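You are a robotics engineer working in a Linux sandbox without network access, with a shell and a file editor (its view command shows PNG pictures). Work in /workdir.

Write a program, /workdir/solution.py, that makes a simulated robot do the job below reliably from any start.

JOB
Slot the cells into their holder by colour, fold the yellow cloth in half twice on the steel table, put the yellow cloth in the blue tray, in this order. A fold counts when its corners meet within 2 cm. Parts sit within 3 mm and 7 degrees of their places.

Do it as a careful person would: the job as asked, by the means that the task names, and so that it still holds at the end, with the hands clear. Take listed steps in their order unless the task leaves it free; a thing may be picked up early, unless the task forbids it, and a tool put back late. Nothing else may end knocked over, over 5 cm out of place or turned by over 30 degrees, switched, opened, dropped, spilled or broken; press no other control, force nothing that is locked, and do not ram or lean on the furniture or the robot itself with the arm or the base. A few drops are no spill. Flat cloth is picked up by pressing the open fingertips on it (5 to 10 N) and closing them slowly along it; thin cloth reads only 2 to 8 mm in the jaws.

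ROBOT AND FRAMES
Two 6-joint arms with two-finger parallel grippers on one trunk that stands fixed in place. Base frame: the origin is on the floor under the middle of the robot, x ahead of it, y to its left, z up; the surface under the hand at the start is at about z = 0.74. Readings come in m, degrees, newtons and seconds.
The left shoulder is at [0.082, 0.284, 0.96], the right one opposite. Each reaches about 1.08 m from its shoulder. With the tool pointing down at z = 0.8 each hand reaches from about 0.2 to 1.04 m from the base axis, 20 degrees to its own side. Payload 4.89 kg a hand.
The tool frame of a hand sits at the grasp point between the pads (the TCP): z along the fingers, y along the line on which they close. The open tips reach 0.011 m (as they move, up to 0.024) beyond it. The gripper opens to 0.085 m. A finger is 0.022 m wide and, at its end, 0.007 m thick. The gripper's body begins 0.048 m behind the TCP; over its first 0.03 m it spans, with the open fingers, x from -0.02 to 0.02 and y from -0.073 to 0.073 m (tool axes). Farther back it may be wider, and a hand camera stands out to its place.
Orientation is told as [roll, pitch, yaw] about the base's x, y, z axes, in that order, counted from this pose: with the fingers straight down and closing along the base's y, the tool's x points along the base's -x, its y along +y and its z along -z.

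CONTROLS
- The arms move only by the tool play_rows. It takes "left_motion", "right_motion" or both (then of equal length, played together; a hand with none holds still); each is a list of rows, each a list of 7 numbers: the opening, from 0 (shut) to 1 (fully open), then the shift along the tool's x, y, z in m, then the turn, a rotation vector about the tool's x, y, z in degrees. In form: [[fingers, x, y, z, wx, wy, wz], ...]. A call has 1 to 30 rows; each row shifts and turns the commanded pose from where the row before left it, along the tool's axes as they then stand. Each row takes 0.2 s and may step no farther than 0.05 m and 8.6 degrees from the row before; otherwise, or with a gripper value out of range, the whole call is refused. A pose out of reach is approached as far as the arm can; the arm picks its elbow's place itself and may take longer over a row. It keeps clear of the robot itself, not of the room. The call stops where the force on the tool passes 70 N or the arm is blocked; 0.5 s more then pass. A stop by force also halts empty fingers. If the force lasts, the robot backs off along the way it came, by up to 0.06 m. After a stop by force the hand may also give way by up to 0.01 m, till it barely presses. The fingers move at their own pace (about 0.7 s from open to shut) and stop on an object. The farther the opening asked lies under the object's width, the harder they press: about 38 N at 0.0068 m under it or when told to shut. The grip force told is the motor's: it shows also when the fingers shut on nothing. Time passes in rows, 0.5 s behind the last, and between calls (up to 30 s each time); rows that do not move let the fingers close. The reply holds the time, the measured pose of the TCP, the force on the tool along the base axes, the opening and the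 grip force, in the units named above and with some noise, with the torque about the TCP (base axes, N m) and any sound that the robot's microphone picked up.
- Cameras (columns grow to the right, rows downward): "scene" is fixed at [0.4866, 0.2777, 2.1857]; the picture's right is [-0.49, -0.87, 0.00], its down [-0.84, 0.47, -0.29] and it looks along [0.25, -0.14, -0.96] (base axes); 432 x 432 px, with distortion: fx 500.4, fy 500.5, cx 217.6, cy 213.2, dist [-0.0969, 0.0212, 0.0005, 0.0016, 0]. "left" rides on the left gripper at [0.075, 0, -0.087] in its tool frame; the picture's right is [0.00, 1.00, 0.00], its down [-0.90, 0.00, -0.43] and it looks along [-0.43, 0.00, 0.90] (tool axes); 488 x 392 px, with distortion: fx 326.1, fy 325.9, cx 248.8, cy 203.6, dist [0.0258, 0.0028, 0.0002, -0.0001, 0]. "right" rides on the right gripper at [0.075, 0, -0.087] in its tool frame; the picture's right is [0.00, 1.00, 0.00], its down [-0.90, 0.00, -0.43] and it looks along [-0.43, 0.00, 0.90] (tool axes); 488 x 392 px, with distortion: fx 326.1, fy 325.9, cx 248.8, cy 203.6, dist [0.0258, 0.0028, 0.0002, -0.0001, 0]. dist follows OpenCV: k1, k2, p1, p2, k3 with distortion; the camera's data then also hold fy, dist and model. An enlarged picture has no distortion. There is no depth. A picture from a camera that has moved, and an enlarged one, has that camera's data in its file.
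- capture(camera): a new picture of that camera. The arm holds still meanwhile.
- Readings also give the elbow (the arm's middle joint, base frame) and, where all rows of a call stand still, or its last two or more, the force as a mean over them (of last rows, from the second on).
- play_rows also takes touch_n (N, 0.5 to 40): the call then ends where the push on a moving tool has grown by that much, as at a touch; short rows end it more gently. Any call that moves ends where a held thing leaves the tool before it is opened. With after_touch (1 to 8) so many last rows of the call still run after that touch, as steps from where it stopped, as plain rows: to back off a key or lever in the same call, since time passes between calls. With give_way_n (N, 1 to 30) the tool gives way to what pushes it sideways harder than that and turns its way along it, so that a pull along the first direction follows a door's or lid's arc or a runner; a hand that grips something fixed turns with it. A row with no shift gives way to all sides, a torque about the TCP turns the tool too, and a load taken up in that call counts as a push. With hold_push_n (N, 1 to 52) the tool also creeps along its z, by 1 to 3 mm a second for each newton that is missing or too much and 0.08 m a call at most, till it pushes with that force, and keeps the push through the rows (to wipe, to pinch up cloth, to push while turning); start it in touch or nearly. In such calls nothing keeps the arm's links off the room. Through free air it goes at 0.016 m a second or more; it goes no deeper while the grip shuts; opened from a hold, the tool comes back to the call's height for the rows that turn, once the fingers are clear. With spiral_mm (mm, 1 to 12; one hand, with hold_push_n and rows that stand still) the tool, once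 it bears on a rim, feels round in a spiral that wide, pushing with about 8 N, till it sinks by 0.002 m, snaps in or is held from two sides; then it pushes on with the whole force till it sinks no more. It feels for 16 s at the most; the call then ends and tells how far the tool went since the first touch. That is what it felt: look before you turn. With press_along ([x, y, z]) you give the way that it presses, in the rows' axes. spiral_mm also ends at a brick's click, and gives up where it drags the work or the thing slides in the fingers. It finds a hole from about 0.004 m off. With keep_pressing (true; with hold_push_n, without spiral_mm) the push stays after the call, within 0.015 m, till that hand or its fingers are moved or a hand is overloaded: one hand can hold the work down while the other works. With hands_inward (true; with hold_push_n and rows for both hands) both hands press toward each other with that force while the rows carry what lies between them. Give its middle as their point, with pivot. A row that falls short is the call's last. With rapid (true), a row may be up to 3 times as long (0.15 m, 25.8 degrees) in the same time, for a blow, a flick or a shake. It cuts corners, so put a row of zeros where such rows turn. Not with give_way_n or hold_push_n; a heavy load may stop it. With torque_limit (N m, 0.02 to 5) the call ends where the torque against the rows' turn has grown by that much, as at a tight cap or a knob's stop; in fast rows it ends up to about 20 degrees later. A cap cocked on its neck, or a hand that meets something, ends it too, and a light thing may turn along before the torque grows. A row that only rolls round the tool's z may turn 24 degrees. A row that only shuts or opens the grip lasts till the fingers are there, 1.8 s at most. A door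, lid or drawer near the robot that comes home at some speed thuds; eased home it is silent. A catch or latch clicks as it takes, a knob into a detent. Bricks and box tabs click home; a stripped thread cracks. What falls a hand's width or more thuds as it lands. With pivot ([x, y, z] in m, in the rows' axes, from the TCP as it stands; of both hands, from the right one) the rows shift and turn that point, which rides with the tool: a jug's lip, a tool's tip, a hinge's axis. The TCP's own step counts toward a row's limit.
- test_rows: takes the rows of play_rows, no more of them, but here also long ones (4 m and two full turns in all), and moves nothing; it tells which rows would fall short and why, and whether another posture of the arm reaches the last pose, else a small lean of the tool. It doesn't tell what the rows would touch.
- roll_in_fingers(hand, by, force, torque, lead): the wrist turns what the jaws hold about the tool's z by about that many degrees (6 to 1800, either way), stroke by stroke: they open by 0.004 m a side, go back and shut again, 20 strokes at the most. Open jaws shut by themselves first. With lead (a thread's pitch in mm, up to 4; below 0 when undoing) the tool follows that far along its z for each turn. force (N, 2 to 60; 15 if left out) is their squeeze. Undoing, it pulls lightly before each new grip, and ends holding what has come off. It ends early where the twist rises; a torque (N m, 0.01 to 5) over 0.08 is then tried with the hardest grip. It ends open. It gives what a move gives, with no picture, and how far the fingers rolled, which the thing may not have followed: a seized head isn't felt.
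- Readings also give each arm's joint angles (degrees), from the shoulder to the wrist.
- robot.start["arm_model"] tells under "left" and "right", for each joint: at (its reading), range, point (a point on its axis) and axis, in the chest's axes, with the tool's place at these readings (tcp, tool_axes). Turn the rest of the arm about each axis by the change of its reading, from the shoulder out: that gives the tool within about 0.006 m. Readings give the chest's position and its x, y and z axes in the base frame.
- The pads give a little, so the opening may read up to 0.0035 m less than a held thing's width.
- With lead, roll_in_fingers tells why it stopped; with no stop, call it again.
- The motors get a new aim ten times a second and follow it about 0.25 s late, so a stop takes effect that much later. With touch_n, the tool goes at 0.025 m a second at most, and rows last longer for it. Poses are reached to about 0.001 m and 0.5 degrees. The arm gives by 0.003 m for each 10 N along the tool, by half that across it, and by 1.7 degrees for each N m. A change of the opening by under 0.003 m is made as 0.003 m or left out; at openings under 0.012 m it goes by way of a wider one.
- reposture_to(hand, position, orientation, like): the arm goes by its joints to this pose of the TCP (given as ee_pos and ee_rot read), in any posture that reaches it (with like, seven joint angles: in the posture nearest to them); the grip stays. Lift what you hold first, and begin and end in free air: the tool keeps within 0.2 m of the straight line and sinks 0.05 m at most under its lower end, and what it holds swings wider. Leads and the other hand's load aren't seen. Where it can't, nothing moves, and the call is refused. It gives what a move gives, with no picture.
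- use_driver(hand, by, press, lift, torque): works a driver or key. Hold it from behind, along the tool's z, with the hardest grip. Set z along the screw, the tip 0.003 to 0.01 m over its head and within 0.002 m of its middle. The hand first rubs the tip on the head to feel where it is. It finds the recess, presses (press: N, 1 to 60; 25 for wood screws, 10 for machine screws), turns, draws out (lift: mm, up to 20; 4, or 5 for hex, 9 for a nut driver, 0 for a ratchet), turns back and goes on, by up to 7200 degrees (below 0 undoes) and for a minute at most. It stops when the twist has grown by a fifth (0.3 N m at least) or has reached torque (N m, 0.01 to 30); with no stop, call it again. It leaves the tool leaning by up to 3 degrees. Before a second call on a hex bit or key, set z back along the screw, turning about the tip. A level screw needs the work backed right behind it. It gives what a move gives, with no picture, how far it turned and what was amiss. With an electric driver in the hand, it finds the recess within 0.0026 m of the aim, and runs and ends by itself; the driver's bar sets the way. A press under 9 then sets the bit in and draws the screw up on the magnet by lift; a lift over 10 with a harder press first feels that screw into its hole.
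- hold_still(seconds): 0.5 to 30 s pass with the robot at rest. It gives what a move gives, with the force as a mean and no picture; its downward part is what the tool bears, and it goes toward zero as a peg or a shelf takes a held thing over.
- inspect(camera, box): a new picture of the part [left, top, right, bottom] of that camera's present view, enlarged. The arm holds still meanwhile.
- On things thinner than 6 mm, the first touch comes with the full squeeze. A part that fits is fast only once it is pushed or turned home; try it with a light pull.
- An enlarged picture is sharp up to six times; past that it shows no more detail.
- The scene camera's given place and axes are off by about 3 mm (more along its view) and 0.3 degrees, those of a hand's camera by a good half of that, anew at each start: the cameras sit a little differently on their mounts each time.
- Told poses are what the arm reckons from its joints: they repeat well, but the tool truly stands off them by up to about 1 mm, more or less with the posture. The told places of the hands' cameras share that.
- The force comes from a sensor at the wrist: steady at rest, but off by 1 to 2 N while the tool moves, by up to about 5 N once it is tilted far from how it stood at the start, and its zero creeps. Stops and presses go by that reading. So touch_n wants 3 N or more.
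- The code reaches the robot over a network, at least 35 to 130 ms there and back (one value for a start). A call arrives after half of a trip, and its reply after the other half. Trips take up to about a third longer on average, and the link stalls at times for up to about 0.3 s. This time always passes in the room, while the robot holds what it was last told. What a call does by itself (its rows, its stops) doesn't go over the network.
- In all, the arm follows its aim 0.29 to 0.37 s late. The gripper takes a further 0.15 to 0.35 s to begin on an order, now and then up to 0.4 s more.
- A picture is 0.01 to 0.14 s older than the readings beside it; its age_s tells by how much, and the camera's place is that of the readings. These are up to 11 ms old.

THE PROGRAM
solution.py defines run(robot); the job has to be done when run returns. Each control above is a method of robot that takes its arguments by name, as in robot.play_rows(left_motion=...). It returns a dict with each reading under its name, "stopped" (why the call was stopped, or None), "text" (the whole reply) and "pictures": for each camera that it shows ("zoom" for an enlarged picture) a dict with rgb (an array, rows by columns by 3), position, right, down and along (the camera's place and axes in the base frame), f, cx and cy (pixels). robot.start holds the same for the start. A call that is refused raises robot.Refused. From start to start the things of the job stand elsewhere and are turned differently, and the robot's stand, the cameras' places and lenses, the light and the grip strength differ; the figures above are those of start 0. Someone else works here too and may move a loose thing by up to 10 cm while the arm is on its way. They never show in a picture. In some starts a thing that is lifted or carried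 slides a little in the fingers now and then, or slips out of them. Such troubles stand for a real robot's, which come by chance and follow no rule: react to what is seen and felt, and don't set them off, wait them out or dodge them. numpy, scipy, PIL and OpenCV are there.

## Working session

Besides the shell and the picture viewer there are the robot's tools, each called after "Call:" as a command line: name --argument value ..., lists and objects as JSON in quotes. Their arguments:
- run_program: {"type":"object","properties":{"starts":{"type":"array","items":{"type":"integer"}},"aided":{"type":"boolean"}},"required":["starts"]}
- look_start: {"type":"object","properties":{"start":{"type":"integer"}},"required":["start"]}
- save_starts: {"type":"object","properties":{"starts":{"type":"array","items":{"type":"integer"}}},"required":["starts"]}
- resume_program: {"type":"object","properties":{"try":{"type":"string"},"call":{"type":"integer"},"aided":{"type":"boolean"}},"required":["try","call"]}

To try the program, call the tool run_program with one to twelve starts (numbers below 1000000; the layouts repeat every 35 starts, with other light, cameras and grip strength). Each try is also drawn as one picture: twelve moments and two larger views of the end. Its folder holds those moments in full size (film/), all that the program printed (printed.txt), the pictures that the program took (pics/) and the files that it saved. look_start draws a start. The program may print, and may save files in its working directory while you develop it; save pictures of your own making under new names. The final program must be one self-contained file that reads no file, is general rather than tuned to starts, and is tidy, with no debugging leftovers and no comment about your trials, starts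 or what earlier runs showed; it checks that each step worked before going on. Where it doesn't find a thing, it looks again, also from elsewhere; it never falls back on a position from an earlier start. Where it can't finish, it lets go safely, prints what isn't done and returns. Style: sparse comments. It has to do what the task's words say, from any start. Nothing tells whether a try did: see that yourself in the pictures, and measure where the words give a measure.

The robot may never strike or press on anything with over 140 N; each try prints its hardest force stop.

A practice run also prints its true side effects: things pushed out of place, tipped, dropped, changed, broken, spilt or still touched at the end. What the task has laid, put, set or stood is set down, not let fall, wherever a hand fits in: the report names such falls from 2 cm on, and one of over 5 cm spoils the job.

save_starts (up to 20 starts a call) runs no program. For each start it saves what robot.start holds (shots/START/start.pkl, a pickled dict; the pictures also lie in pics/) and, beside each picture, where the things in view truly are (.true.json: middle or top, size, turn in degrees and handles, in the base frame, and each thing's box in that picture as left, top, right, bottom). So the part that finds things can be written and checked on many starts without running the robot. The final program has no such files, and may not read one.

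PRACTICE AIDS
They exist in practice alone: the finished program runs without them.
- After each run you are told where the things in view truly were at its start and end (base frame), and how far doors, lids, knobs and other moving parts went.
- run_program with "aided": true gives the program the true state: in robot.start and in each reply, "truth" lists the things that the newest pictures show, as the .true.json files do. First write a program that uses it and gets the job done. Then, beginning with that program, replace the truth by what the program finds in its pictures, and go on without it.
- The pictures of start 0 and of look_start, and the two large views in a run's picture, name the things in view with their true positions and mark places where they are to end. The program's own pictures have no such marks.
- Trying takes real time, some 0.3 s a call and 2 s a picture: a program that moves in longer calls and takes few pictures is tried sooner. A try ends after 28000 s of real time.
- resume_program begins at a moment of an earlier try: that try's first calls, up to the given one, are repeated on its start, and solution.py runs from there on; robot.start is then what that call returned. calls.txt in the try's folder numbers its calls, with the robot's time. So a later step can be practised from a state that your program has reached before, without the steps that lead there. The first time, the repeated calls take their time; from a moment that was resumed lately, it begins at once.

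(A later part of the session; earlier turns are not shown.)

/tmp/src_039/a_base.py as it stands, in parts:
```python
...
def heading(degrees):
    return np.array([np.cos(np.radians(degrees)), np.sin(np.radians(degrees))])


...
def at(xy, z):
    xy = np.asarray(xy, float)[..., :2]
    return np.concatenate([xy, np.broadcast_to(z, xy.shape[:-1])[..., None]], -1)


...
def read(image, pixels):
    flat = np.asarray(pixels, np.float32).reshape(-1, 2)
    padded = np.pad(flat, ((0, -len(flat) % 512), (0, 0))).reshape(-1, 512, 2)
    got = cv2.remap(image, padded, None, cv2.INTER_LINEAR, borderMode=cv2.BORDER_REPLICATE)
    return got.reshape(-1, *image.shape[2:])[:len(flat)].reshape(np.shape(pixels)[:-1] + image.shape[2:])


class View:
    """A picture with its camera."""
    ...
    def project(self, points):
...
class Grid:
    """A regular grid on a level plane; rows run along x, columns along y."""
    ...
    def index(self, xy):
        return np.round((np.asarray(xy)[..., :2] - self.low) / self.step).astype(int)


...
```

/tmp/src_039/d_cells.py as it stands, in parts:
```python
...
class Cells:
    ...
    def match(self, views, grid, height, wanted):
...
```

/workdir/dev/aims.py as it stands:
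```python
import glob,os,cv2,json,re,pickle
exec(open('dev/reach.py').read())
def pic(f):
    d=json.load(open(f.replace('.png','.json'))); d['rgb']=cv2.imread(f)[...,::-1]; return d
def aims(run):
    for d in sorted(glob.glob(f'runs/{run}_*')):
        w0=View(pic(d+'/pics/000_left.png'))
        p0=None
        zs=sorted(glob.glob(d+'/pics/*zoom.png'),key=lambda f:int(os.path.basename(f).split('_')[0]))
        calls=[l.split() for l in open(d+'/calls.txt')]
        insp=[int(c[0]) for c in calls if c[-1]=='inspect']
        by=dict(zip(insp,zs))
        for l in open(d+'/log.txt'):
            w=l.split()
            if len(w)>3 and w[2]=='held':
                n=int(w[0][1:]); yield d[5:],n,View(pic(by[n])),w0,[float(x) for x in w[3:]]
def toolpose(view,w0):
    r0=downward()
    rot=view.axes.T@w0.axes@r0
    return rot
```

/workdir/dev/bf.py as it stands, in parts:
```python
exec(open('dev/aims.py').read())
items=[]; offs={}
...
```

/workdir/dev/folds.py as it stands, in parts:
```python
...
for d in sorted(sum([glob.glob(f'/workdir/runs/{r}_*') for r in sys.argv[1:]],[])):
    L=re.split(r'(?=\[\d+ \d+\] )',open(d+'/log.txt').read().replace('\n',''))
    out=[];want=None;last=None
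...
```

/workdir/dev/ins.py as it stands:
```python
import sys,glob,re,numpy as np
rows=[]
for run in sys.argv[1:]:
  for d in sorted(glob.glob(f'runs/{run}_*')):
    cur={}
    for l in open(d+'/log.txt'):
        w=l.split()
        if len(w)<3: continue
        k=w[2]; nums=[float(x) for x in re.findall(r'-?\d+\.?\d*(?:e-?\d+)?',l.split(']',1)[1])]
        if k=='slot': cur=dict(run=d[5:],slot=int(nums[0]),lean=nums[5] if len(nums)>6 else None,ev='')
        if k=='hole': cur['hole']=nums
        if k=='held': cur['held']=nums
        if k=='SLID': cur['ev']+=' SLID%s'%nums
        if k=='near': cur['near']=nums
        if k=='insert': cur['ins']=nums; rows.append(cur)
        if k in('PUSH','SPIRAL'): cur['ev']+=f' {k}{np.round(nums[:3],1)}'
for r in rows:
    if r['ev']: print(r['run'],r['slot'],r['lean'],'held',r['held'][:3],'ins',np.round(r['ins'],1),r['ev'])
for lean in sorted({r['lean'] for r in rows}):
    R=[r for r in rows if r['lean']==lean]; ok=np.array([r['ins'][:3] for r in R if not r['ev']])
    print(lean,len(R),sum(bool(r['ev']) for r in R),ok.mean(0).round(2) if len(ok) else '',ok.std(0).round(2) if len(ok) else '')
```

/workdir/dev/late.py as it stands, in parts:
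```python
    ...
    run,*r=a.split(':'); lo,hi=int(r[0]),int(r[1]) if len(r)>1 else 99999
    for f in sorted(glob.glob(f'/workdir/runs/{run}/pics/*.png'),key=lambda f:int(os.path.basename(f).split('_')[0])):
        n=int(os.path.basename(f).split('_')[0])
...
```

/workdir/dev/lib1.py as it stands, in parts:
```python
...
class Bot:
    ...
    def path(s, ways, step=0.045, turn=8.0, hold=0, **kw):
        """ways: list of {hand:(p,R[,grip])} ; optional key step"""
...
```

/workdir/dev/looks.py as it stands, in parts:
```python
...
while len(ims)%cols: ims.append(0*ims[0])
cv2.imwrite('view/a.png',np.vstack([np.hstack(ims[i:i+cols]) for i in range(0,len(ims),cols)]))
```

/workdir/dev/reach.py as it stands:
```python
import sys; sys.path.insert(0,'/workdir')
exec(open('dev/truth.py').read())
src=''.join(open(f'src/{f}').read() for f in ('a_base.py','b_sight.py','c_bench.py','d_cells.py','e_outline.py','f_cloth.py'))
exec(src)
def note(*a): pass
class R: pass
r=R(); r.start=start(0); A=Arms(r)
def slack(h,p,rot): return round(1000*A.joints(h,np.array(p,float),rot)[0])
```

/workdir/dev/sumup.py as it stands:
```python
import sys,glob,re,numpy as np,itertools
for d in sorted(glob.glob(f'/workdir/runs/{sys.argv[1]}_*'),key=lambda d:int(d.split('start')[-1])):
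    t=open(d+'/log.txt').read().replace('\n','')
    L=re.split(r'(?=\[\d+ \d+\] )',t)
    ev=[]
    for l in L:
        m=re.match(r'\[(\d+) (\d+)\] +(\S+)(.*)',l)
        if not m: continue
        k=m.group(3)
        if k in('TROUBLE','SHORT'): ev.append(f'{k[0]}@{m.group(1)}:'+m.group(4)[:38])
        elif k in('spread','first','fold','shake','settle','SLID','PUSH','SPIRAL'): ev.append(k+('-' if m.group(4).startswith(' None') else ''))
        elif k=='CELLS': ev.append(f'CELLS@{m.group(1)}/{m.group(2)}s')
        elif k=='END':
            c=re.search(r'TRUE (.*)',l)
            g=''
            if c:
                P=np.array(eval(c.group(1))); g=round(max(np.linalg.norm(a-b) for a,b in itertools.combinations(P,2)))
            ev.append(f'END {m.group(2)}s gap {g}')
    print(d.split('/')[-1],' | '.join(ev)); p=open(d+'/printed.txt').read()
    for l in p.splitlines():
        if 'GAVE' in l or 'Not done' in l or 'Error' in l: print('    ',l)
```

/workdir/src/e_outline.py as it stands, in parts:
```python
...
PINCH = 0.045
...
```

```bash
cd /workdir; python3 dev/sumup.py 042; python3 dev/ins.py 042 | tail -20; for s in 50 30 4 8; do echo == $s; sed -n '/CELLS DONE/,$p' runs/042_start$s/log.txt | grep -v "agreed" | cut -c1-210; done
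```

```text
042_start1 PUSH | PUSH | CELLS@192/318s | spread | first | fold | settle | END 535s gap 12
042_start4 PUSH | CELLS@208/371s | spread | first | fold | settle | END 610s gap 6
042_start7 CELLS@196/317s | spread | first | fold | settle | END 522s gap 9
042_start8 PUSH | PUSH | CELLS@183/293s | spread | T@205: stopped in row 3 (right hand): the he | spread | spread | spread | first | fold | settle | END 640s gap 10
042_start12 PUSH | CELLS@178/291s | spread | first | fold | settle | END 501s gap 13
042_start19 CELLS@175/286s | spread | first | fold | settle | END 502s gap 16
042_start28 CELLS@183/288s | spread | first | fold | settle | END 496s gap 8
042_start29 PUSH | CELLS@186/297s | spread | first | fold | settle | END 518s gap 13
042_start30 PUSH | CELLS@200/344s | spread | first | fold | settle | END 589s gap 9
042_start31 PUSH | PUSH | CELLS@174/278s | spread | first | fold | settle | END 508s gap 8
042_start50 CELLS@181/293s | spread | first | T@263: it does not slide into place | fold | settle | END 552s gap 9
042_start51 CELLS@169/263s | spread | first | fold | settle | END 474s gap 9
042_start1 0 0.0 held [0.0027, 0.0008, 0.6477] ins [-0.5 -0.6 -1.8  0.5  0.4 -1.1]  PUSH[ -0.3  -0.6 -18. ]
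042_start1 6 0.0 held [0.0026, 0.0006, 0.6471] ins [ 0.5 -0.2 -1.9  0.4 -0.2 -1. ]  PUSH[  0.2  -0.5 -18.1]
042_start12 5 0.0 held [-0.0009, -0.0005, 0.7151] ins [-0.2 -0.1 -1.8  0.4  0.   0.3]  PUSH[ -0.3  -0.1 -18.1]
042_start29 7 0.0 held [-0.002, 0.0024, 0.5386] ins [ 0.5 -0.1 -2.9  0.8  0.  -0.9]  PUSH[  0.5  -0.2 -18.4]
042_start30 1 0.0 held [0.0015, 0.0002, 0.7415] ins [ 0.1 -0.1 -2.2  0.  -0.1 -0.6]  PUSH[ -0.4  -0.2 -18. ]
042_start31 0 0.0 held [-0.0001, -0.001, 0.7936] ins [ 0.4 -0.2 -2.1 -0.9 -0.5  1.2]  PUSH[  0.7  -0.1 -18. ]
042_start31 8 0.0 held [0.0, -0.0003, 0.6897] ins [ 0.2  0.4 -1.9 -0.7 -0.2  0.3]  PUSH[  0.1   0.3 -18.2]
042_start4 4 20.0 held [0.0009, 0.0017, 0.6747] ins [ 0.3 -0.5 -2.2 -0.9  0.4 -2.5]  PUSH[  0.6  -0.3 -18.1]
042_start8 5 0.0 held [-0.0014, -0.0021, 0.7495] ins [-0.5  0.   1.3  0.3 -0.2  0.1]  PUSH[ -0.3  -0.1 -14.6]
042_start8 7 0.0 held [-0.0007, 0.0, 0.6644] ins [ 0.4  0.2 -0.  -0.8 -0.3  0.6]  PUSH[  0.2   0.1 -16.6]
0.0 106 9 [  0.14   0.   -17.98] [0.37 0.35 0.31]
5.0 3 0 [ -0.06   0.1  -18.06] [0.17 0.31 0.13]
10.0 8 0 [  0.26   0.02 -18.12] [0.48 0.17 0.15]
15.0 2 0 [  0.48  -0.59 -17.89] [0.22 0.01 0.1 ]
20.0 1 1  
== 50
[181 293] CELLS DONE
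[193 309] edge 0.5704
[197 317] look [ 0.1538 -0.1109] [0.2345 0.1636] -1.9635 0.7201 TRUE [[181,-62,1],[254,-142,1],[183,-194,1],[39,-25,1]]
[197 317]   halfway 0.1122 [0.0085, 0.0162, 0.0387] [-0.284, 0.262] 0.2785
[197 317] spread {'left': (array([ 0.638 , -0.0447]), -91.29917926171532, -90), 'right': (array([ 0.739 , -0.1653]), 175.4777678278677, 90)} [(array([ 0.669, -0.176]), 0.02), (array([ 0.753, -0.193]), 0.93), (a
[202 335]   widths [0.0023, 0.0035]
[206 340]   stretch 0.1935 0.7491
[207 343]   widths [0.0023, 0.0023]
[215 350]   stretch 0.2794 2.9472
[216 355]   widths [0.0023, 0.0023]
[220 366] look [ 0.1709 -0.0256] [0.2742 0.324 ] 0.7417 0.9509 TRUE [[36,134,1],[36,-181,1],[275,-181,3],[269,132,4]]
[220 366]   halfway 0.312 [0.0021, 0.0015, 0.0005] [-0.013, 0.003] 0.8514
[220 366] first {'left': (array([0.764 , 0.1153]), -89.35337591000004), 'right': (array([ 0.7659, -0.165 ]), 90.64662408999996)}
[225 377]   widths [0.0023, 0.0023]
[226 381]   widths [0.0023, 0.0023]
[227 385]   widths [0.0023, 0.0023]
[231 394] look [ 0.119  -0.0263] [0.1603 0.3239] -0.4301 0.9704 TRUE [[42,134,2],[37,-180,1],[44,-184,1],[47,130,1]]
[231 394]   ends [[0.1983 0.1312]
 [0.0404 0.1322]] -90.1169 [0.3172 0.3182]
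[231 394] slide right [ 0.6894 -0.0272] -45.0585 [0.704246936101919, -0.03890460517263011] 90.1169
[239 410] look [ 0.1317 -0.0401] [0.3203 0.1601] -5.8522 0.9456 TRUE [[-25,-99,-22],[276,-134,1],[280,-130,1],[-20,-93,-24]]
[239 410]   ends [[-0.0182  0.0539]
 [-0.0354 -0.1017]] -5.8944 [0.3172 0.3182]
[239 410] slide right [ 0.7016 -0.0402] -2.9472 [0.704246936101919, -0.03890460517263011] 5.8944
[247 422] look [ 0.1326 -0.0395] [0.3191 0.1609] -4.1762 0.9524 TRUE [[-25,-103,-17],[279,-129,1],[283,-125,1],[-23,-98,-16]]
[247 422]   ends [[-0.0205  0.0507]
 [-0.0332 -0.1058]] -4.2017 [0.3172 0.3182]
[247 422] slide right [ 0.702  -0.0392] -2.1008 [0.704246936101919, -0.03890460517263011] 4.2017
[255 434] look [ 0.1334 -0.0396] [0.3193 0.1607] -3.0037 0.9571 TRUE [[-25,-107,-12],[281,-126,1],[284,-122,1],[-23,-101,-12]]
[255 434]   ends [[-0.0213  0.0474]
 [-0.0315 -0.1094]] -3.0405 [0.3172 0.3182]
[255 434] slide right [ 0.7026 -0.0394] -1.5203 [0.704246936101919, -0.03890460517263011] 3.0405
[263 447] look [ 0.1345 -0.0396] [0.3184 0.1605] -1.9064 0.9618 TRUE [[-24,-111,-8],[283,-123,1],[287,-118,1],[-22,-105,-8]]
[263 447] TROUBLE it does not slide into place
[268 455] look [ 0.136  -0.0395] [0.318  0.1605] -1.4963 0.963 TRUE [[-24,-111,-8],[283,-123,1],[287,-118,1],[-22,-105,-8]]
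[268 455]   ends [[-0.0191  0.0435]
 [-0.0259 -0.1131]] -1.6258 [0.315]
[268 455] fold -0.0348 [0.0191 0.0259]
[271 464]   under [array([-0.2,  0.1, -0.6]), array([-3.9, -0.1, -1.3])]
[272 467]   widths [0.0029, 0.0023]
[273 471]   widths [0.0029, 0.0023]
[275 479]   widths [0.0029, 0.0023]
[277 479]   corners [[ 0.0406  0.0204]
 [ 0.0551 -0.1334]] 7.912 0.0705 -0.0569 TRUE [[92,-110,78],[55,-136,2],[54,-133,3],[91,-104,76]]
[280 481]   corners [[ 0.0415  0.0212]
 [ 0.0543 -0.133 ]] 7.2499 0.0706 -0.0565 TRUE [[89,-133,59],[55,-136,2],[54,-133,3],[88,-127,57]]
[282 483]   down TRUE [[73,-132,43],[55,-136,2],[54,-133,4],[72,-127,40]]
[284 486]   opened TRUE [[51,-137,6],[55,-136,1],[54,-133,3],[51,-132,5]]
[288 496] look [ 0.1235 -0.0522] [0.1621 0.1628] 6.1589 0.9723 TRUE [[51,-137,6],[55,-136,1],[54,-133,3],[51,-132,5]]
[288 496]   ends [[ 0.2119 -0.122 ]
 [ 0.1951  0.0361]] -173.9792 [0.1608 0.161 ]
[288 496] slide right [ 0.6939 -0.0514] -86.9896 [0.6258504743960799, 0.0] 173.9792
[297 519] look [ 0.0601 -0.0003] [0.1645 0.1608] 0.8817 0.967 TRUE [[135,80,6],[132,80,1],[132,77,3],[135,76,5]]
[297 519]   ends [[-0.0234  0.0783]
 [-0.0202 -0.0814]] 0.886 [0.1608 0.161 ]
[300 527]   under [array([-3.7, -0.3, -2. ])]
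[301 530]   widths [0.0043]
[302 532]   widths [0.0043]
[304 536]   tray (array([ 0.791, -0.401]), 0.0) (array([ 0.789, -0.4  ]), 0.0) TRUE [[95,-381,197],[99,-397,197],[99,-395,194],[103,-392,193]]
[306 544]   widths [0.0041]
[307 544]   down TRUE [[143,-323,10],[145,-329,5],[147,-326,6],[148,-322,9]]
[312 552] look [ 0.2226 -0.4046] [0.1611 0.1627] -0.4346 0.9668 TRUE [[143,-324,10],[145,-329,5],[147,-326,6],[148,-322,9]]
[312 552] settle 0.085
[313 552] END TRUE [[143,-324,10],[145,-329,5],[147,-326,6],[148,-322,9]]
== 30
[200 344] CELLS DONE
[212 364] edge 0.57
[216 373] look [ 0.1468 -0.0066] [0.2451 0.1727] -7.6928 0.7172 TRUE [[178,35,1],[226,-49,1],[177,-101,1],[30,92,1]]
[216 373]   halfway 0.0895 [0.0007, 0.0134, 0.017] [-0.19, 0.464] 0.306
[216 373] spread {'left': (array([0.6328, 0.0722]), -94.9693997310595, -90), 'right': (array([ 0.7392, -0.0679]), 167.38209745917118, 90)} [(array([0.598, 0.004]), 0.1), (array([ 0.749, -0.097]), 0.99), (array(
[221 392]   widths [0.0029, 0.0026]
[225 396]   stretch 0.2112 0.5797
[226 399]   widths [0.0029, 0.0026]
[234 407]   stretch 0.2913 3.703
[235 412]   widths [0.0029, 0.0026]
[239 422] look [0.1774 0.0035] [0.283  0.3148] -0.0507 0.9735 TRUE [[31,161,1],[33,-155,1],[288,-155,3],[284,158,4]]
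[239 422]   halfway 0.3106 [0.0014, 0.0013, 0.0007] [-0.019, 0.008] 0.8739
[239 422] first {'left': (array([0.7649, 0.1426]), -89.37096857842896), 'right': (array([ 0.7672, -0.1361]), 90.62903142157104)}
[244 435]   widths [0.0026, 0.0026]
[245 439]   widths [0.0026, 0.0026]
[246 442]   widths [0.0026, 0.0026]
[250 454] look [0.1251 0.0024] [0.1601 0.3201] -1.1097 0.9673 TRUE [[43,161,2],[39,-152,1],[45,-158,1],[49,157,1]]
[250 454]   ends [[0.2056 0.1577]
 [0.0483 0.1593]] -90.6518 [0.3132 0.3144]
[250 454] slide right [0.6952 0.0016] -45.3259 [0.7018981866496432, 0.0] 90.6518
[258 470] look [ 0.1396 -0.0053] [0.3189 0.1578] 0.2328 0.9552 TRUE [[-24,-83,-8],[286,-84,1],[291,-79,1],[-21,-77,-9]]
[258 470]   ends [[-0.0183  0.0734]
 [-0.021  -0.0839]] 0.0646 [0.3132 0.3144]
[258 470] slide right [ 0.7072 -0.0051] 0.0323 [0.7018981866496432, 0.0] -0.0646
[266 482] look [ 0.139  -0.0009] [0.3092 0.158 ] -0.3987 0.9618 TRUE [[-23,-81,-16],[282,-81,1],[287,-76,1],[-20,-74,-16]]
[266 482]   ends [[-0.0227  0.078 ]
 [-0.0248 -0.0779]] -0.2656 [0.3132 0.3144]
[266 482] fold 0.0001 [0.0227 0.0248]
[269 490]   under [array([ 0.4,  0.7, -0.1]), array([-1.4, -0.8, -1.4])]
[270 493]   widths [0.0029, 0.0026]
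[271 497]   widths [0.0029, 0.0026]
[273 505]   widths [0.0029, 0.0026]
[275 505]   corners [[ 0.0463  0.0539]
 [ 0.0615 -0.0955]] 6.6011 0.0778 -0.0209 TRUE [[89,-76,83],[58,-99,2],[54,-94,3],[90,-70,79]]
[278 507]   corners [[ 0.0469  0.0551]
 [ 0.0609 -0.0959]] 6.1169 0.0778 -0.0207 TRUE [[94,-98,63],[58,-99,2],[54,-94,3],[93,-92,59]]
[280 509]   down TRUE [[76,-98,47],[58,-99,2],[54,-95,3],[76,-93,43]]
[282 512]   opened TRUE [[55,-106,5],[58,-99,1],[54,-95,2],[55,-100,4]]
[286 521] look [ 0.1307 -0.0148] [0.1609 0.1639] 6.0995 0.9662 TRUE [[55,-106,5],[58,-99,1],[54,-95,2],[55,-100,4]]
[286 521]   ends [[ 0.2188 -0.0883]
 [ 0.2011  0.0734]] -174.3082 [0.16   0.1584]
[286 521] slide right [ 0.7007 -0.0154] -87.1541 [0.6246063388683546, 0.0] 174.3082
[295 544] look [ 0.0665 -0.0007] [0.1603 0.1644] 3.3851 0.9553 TRUE [[135,86,5],[133,79,1],[137,75,2],[136,80,4]]
[295 544]   ends [[-0.0198  0.0799]
 [-0.0081 -0.083 ]] 1.8865 [0.16   0.1584]
[295 544] slide right [0.6356 0.0011] 0.9433 [0.6246063388683546, 0.0] -1.8865
[303 555] look [0.0581 0.0005] [0.157 0.163] 0.0 0.9593 TRUE [[127,83,5],[125,76,1],[129,72,2],[128,77,4]]
[303 555]   ends [[-0.0276  0.0832]
 [-0.0218 -0.0808]] -0.2407 [0.16   0.1584]
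[306 563]   under [array([-1.1, -0.4, -1.8])]
[307 566]   widths [0.0048]
[308 569]   widths [0.0045]
[310 572]   tray (array([ 0.795, -0.35 ]), 0.0) (array([ 0.793, -0.35 ]), 0.0) TRUE [[96,-346,203],[107,-362,201],[106,-354,197],[107,-352,198]]
[312 581]   widths [0.0038]
[313 581]   down TRUE [[145,-276,10],[152,-281,5],[154,-277,6],[152,-275,8]]
[318 589] look [ 0.233 -0.355] [0.162 0.16 ] -0.0188 0.966 TRUE [[145,-277,10],[152,-281,5],[153,-277,6],[152,-275,8]]
[318 589] settle 0.089
[319 589] END TRUE [[145,-277,10],[152,-281,5],[153,-277,6],[152,-275,8]]
== 4
[208 371] CELLS DONE
[220 390] edge 0.67
[224 398] look [ 0.235  -0.1882] [0.2565 0.1862] -4.2883 0.6575 TRUE [[260,-109,1],[325,-220,1],[258,-285,1],[117,-90,1]]
[224 398]   halfway 0.1811 [0.0186, 0.0119, 0.0361] [-0.548, -0.437] 0.3164
[224 398] spread {'left': (array([ 0.8114, -0.1058]), -89.15923029156164, -90), 'right': (array([ 0.912 , -0.2529]), 167.58496321518209, 90)} [(array([ 0.85, -0.26]), 0.06), (array([ 0.922, -0.282]), 1.0), (arr
[229 419]   widths [0.0077, 0.0024]
[233 423]   stretch 0.2143 0.5104
[234 426]   widths [0.0015, 0.0024]
[243 435]   stretch 0.2835 4.0524
[244 440]   widths [0.0015, 0.0024]
[248 451] look [ 0.1613 -0.0928] [0.2877 0.3195] 5.4397 0.9587 TRUE [[7,47,1],[39,-264,1],[292,-239,4],[271,75,5]]
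[248 451]   halfway 0.3104 [0.0014, 0.0008, 0.0011] [-0.017, 0.017] 0.8881
[248 451] first {'left': (array([0.8336, 0.0458]), -84.1069092468294), 'right': (array([ 0.8614, -0.2339]), 95.8930907531706)}
[253 467]   widths [0.0024, 0.0053]
[254 472]   widths [0.0024, 0.0024]
[255 475]   widths [0.0024, 0.0024]
[259 487] look [ 0.116  -0.0791] [0.1616 0.322 ] -0.2899 0.9697 TRUE [[39,78,2],[40,-235,1],[46,-238,1],[43,78,1]]
[259 487]   ends [[0.1949 0.0786]
 [0.0377 0.0792]] -90.1585 [0.3164 0.3165]
[259 487] slide right [ 0.7859 -0.0793] -45.0792 [0.8032281204542856, -0.08746268623342886] 90.1585
[267 503] look [ 0.1342 -0.0825] [0.314 0.16 ] 0.0104 0.9723 TRUE [[-22,-164,-7],[288,-162,1],[290,-157,1],[-22,-160,-8]]
[267 503]   ends [[-0.0271 -0.0054]
 [-0.0295 -0.1606]] 0.1168 [0.3164 0.3165]
[267 503] fold -0.083 [0.0271 0.0295]
[270 512]   under [array([-2.1,  0.4, -3.1]), array([ 4.3,  2. , -1.8])]
[271 514]   widths [0.0024, 0.0024]
[272 518]   widths [0.0024, 0.0024]
[274 526]   widths [0.0024, 0.0024]
[276 526]   corners [[ 0.0378 -0.0171]
 [ 0.0442 -0.1749]] 3.1645 0.0694 -0.0974 TRUE [[93,-162,78],[44,-174,1],[46,-172,3],[93,-160,76]]
[279 528]   corners [[ 0.0378 -0.0179]
 [ 0.0442 -0.1743]] 3.188 0.0694 -0.0974 TRUE [[83,-176,57],[44,-174,1],[46,-172,3],[82,-174,55]]
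[281 530]   down TRUE [[66,-176,41],[43,-174,2],[46,-172,3],[65,-174,39]]
[283 533]   opened TRUE [[47,-180,5],[43,-174,1],[46,-172,3],[45,-176,4]]
[287 542] look [ 0.1146 -0.0936] [0.1596 0.1641] 3.1949 0.9698 TRUE [[47,-180,5],[43,-174,1],[46,-172,3],[45,-176,4]]
[287 542]   ends [[ 0.1968 -0.1698]
 [ 0.1897 -0.007 ]] -176.4513 [0.1561 0.1593]
[287 542] slide right [ 0.7846 -0.0933] -88.2256 [0.7238419767502549, -0.02746268623342886] 176.4513
[296 564] look [ 0.0488 -0.0252] [0.1563 0.1636] 1.9639 0.9682 TRUE [[122,58,5],[127,52,1],[124,50,3],[124,55,4]]
[296 564]   ends [[-0.0338  0.0536]
 [-0.0297 -0.1097]] 2.1453 [0.1561 0.1593]
[296 564] slide right [ 0.7171 -0.0251] 1.0726 [0.7238419767502549, -0.02746268623342886] -2.1453
[304 576] look [ 0.0533 -0.0276] [0.159  0.1638] 0.0 0.9792 TRUE [[131,53,5],[135,47,1],[133,45,3],[133,50,4]]
[304 576]   ends [[-0.0249  0.0535]
 [-0.0262 -0.1097]] 0.2016 [0.1561 0.1593]
[307 584]   under [array([ 4.3,  1.8, -1.5])]
[308 587]   widths [0.0044]
[309 590]   widths [0.0044]
[311 594]   tray (array([ 0.887, -0.449]), 0.0) (array([ 0.883, -0.45 ]), 0.0) TRUE [[88,-447,200],[96,-460,197],[96,-454,196],[101,-450,194]]
[313 602]   widths [0.0041]
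[314 602]   down TRUE [[140,-367,10],[143,-371,5],[145,-370,6],[145,-367,8]]
[319 610] look [ 0.2195 -0.446 ] [0.161 0.162] 0.0 0.9591 TRUE [[141,-369,10],[143,-371,5],[145,-370,6],[145,-367,8]]
[319 610] settle 0.084
[320 610] END TRUE [[141,-369,10],[143,-371,5],[145,-370,6],[145,-367,8]]
== 8
[183 293] CELLS DONE
[195 314] edge 0.62
[199 322] look [ 0.1601 -0.0363] [0.241  0.1996] -23.6608 0.6466 TRUE [[203,16,1],[232,-103,1],[135,-136,1],[102,98,4]]
[199 322]   halfway 0.1639 [0.0138, 0.0208, 0.0374] [-0.255, -0.355] 0.3134
[199 322] spread {'left': (array([0.7354, 0.0695]), -123.62606150346306, -90), 'right': (array([ 0.7561, -0.1023]), 143.062553516405, 90)} [(array([ 0.753, -0.133]), 0.97), (array([ 0.856, -0.106]), 0.76), (arr
[204 338]   widths [0.0024, 0.0069]
[205 339] TROUBLE stopped in row 3 (right hand): the held thing left the tool; the commanded pose is now the measured one
[216 368] look [0.1014 0.1317] [0.1675 0.2861] 19.4083 0.6468 TRUE [[18,109,13],[78,19,1],[103,44,4],[57,221,7]]
[218 370] look [0.1134 0.1308] [0.1747 0.2736] -11.7047 0.6452 TRUE [[18,109,13],[78,19,1],[103,44,4],[57,221,7]]
[218 370]   halfway 0.2145 [0.0206, 0.0262, 0.0372] [-0.689, -0.127] 0.3107
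[218 370] spread {'left': (array([0.6999, 0.249 ]), -85.61996344505664, -90), 'right': (array([0.7516, 0.019 ]), 146.76473687572934, 90)} [(array([0.64 , 0.111]), 0.83), (array([0.662, 0.05 ]), 0.51), (array([ 
[223 382]   widths [0.0196, 0.0112]
[224 383]   stretch 0.2363 0.466
[225 386]   widths [0.0043, 0.0024]
[235 395]   stretch 0.2666 2.8002
[236 400]   widths [0.0043, 0.0024]
[240 410] look [ 0.2053 -0.0152] [0.2088 0.3646] -3.9162 0.6044 TRUE [[104,54,1],[240,-197,20],[101,-23,1],[243,116,5]]
[242 411] look [ 0.2054 -0.0149] [0.2087 0.3647] -3.804 0.6036 TRUE [[104,54,1],[240,-197,20],[101,-23,1],[243,116,5]]
[242 411]   halfway 0.2891 [0.0242, 0.0057, 0.0157] [-0.071, -0.633] 0.4631
[242 411] spread {'left': (array([0.917 , 0.1279]), -16.605136970600228, 90), 'right': (array([0.7532, 0.0391]), 32.80251547685742, 90)} [(array([ 0.723, -0.023]), 0.96), (array([ 0.868, -0.2  ]), 0.75), (array
[247 422]   widths [0.0043, 0.0015]
[250 425]   stretch 0.2023 2.3099
[251 429]   widths [0.0032, 0.0015]
[254 432]   stretch 0.2215 2.7497
[255 436]   widths [0.0032, 0.0015]
[259 447] look [0.1628 0.0221] [0.3152 0.2647] -14.6663 0.8849 TRUE [[55,65,8],[-19,-61,-12],[282,-146,1],[255,55,23]]
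[259 447]   halfway 0.2146 [0.0037, 0.0018, 0.0019] [0.193, -0.03] 0.7442
[259 447] spread {'left': (array([0.8885, 0.1064]), -87.40550637508352, -90), 'right': (array([ 0.8769, -0.1206]), 75.69029491051998, 90)} [(array([ 0.603, -0.059]), 0.55), (array([ 0.899, -0.143]), 0.95), (arr
[264 459]   widths [0.0188, 0.0108]
[265 460]   stretch 0.2269 0.452
[266 463]   widths [0.0112, 0.0024]
[272 469]   stretch 0.2904 3.5008
[273 474]   widths [0.0108, 0.0024]
[277 484] look [0.1835 0.0085] [0.3111 0.3198] -5.0893 0.9116 TRUE [[47,171,4],[17,-137,1],[292,-159,2],[355,139,1]]
[277 484]   halfway 0.3093 [0.0038, 0.0026, 0.001] [0.023, -0.027] 0.9141
[277 484] first {'left': (array([0.8226, 0.1478]), -95.53248231465476), 'right': (array([ 0.7949, -0.1322]), 84.46751768534524)}
[282 500]   widths [0.0024, 0.0064]
[283 504]   widths [0.0024, 0.0024]
[284 508]   widths [0.0024, 0.0024]
[288 518] look [0.119 0.002] [0.162 0.322] -0.0003 0.9643 TRUE [[42,152,6],[38,-156,1],[44,-159,1],[42,157,2]]
[288 518]   ends [[0.2008 0.162 ]
 [0.0393 0.1569]] -90.4875 [0.3179 0.314 ]
[288 518] slide right [0.7387 0.0015] -45.2437 [0.7529745692390859, 0.0] 90.4875
[296 534] look [0.1369 0.0029] [0.3182 0.1604] -3.7222 0.9597 TRUE [[-21,-63,-3],[286,-88,1],[289,-85,1],[-25,-61,-7]]
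[296 534]   ends [[-0.0186  0.0927]
 [-0.0271 -0.0647]] -4.1803 [0.3179 0.314 ]
[296 534] slide right [0.7547 0.0025] -2.0901 [0.7529745692390859, 0.0] 4.1803
[304 546] look [0.1362 0.001 ] [0.3149 0.1611] -0.9801 0.961 TRUE [[-19,-71,-2],[288,-82,2],[290,-79,1],[-23,-69,-6]]
[304 546]   ends [[-0.0254  0.0838]
 [-0.0263 -0.0747]] -1.4421 [0.3179 0.314 ]
[304 546] fold 0.0046 [0.0254 0.0263]
[307 554]   under [array([-1.8, -1.1, -1.9]), array([-1.3, -0.3,  0.6])]
[308 557]   widths [0.0028, 0.0028]
[309 560]   widths [0.0028, 0.0028]
[311 569]   widths [0.0028, 0.0028]
[313 569]   corners [[ 0.0349  0.0728]
 [ 0.0383 -0.0842]] 1.5676 0.0625 -0.0076 TRUE [[94,-72,72],[39,-83,1],[39,-84,3],[92,-70,75]]
[316 570]   corners [[ 0.0342  0.073 ]
 [ 0.0393 -0.0843]] 2.1702 0.0627 -0.0073 TRUE [[75,-83,53],[39,-83,1],[39,-84,3],[73,-82,56]]
[318 572]   down TRUE [[59,-83,36],[36,-82,1],[35,-82,3],[57,-82,39]]
[320 575]   opened TRUE [[42,-87,7],[36,-82,1],[35,-83,3],[36,-84,6]]
[324 584] look [ 0.1128 -0.0042] [0.161  0.1625] 1.8122 0.9703 TRUE [[42,-87,7],[36,-82,1],[35,-83,3],[36,-84,6]]
[324 584]   ends [[ 0.1921 -0.0825]
 [ 0.1911  0.0785]] -178.3863 [0.1558 0.1605]
[324 584] slide right [ 0.7326 -0.0042] -89.1932 [0.674054476506452, 0.0] 178.3863
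[333 606] look [0.0535 0.0011] [0.1604 0.1636] 2.9104 0.9661 TRUE [[123,85,6],[130,81,1],[130,81,3],[129,82,6]]
[333 606]   ends [[-0.0268  0.0791]
 [-0.0242 -0.0831]] 2.5602 [0.1558 0.1605]
[336 614]   under [array([-1.6, -0.1, -0.2])]
[337 617]   widths [0.0048]
[338 620]   widths [0.0043]
[340 624]   tray (array([ 0.839, -0.349]), 0.0) (array([ 0.838, -0.349]), 0.0) TRUE [[84,-337,208],[97,-359,198],[96,-357,195],[92,-338,200]]
[342 631]   widths [0.0043]
[343 631]   down TRUE [[137,-274,10],[143,-273,5],[142,-269,7],[144,-269,8]]
[348 640] look [ 0.2192 -0.349 ] [0.1626 0.1629] 1.2271 0.958 TRUE [[137,-276,10],[143,-274,5],[142,-270,7],[144,-269,9]]
[348 640] settle 0.083
[349 640] END TRUE [[137,-276,10],[143,-274,5],[142,-270,7],[144,-269,9]]
```

```bash
cd /workdir && cat > dev/grips.py <<'EOF'
exec(open('dev/aims.py').read())
import sys
ims=[]
for d in sorted(sum((glob.glob(f'runs/{a}*') for a in sys.argv[1:]),[])):
    fs=sorted(glob.glob(d+'/pics/*.png'),key=lambda f:int(os.path.basename(f).split('_')[0]))
    calls=[l.split() for l in open(d+'/calls.txt')]
    caps=[int(c[0]) for c in calls if c[-1] in('inspect','capture')]
    L=re.split(r'(?=\[\d+ \d+\] )',open(d+'/log.txt').read().replace('\n',''))
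    fs=[f for f in fs if not os.path.basename(f).startswith('000')]
    by=dict(zip(caps,fs))
    for k,l in enumerate(L):
        m=re.match(r'\[(\d+) \d+\] spread (\{.*?\})',l)
        if not m: continue
        g=eval(m.group(2),{'array':np.array}); p=pic(by[int(m.group(1))]); v=View(p)
        mid=(g['left'][0]+g['right'][0])/2
        G=Grid(mid-0.17,mid+0.17,0.00075)
        im=read(np.ascontiguousarray(p['rgb'][...,::-1]),v.project(at(G.xy,0.742))).copy()
        for h,(xy,yaw,_) in g.items():
            for sg in(-1,1):
                c=xy+sg*PINCH/2*heading(yaw+90)
                a,b=G.index(c+0.011*heading(yaw))[::-1],G.index(c-0.011*heading(yaw))[::-1]
                cv2.line(im,tuple(map(int,a)),tuple(map(int,b)),(0,0,255) if h=='right' else (255,0,0),2)
        im=im[::-1,::-1].copy()
        ws=[x for x in L[k+1:k+8] if 'widths' in x or 'TROUB' in x or 'stretch' in x][:5]
        cv2.putText(im,d[5:]+' '+m.group(1),(3,13),0,0.45,(0,255,0),1)
        for i,w in enumerate(ws): cv2.putText(im,w.split(']',1)[1].strip()[:30],(3,28+13*i),0,0.42,(255,255,255),1)
        ims.append(im[:450,:450])
while len(ims)%4: ims.append(0*ims[0])
cv2.imwrite('view/a.png',np.vstack([np.hstack(ims[i:i+4]) for i in range(0,len(ims),4)]))
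EOF
python3 dev/grips.py 042
```

```text
(no output)
```

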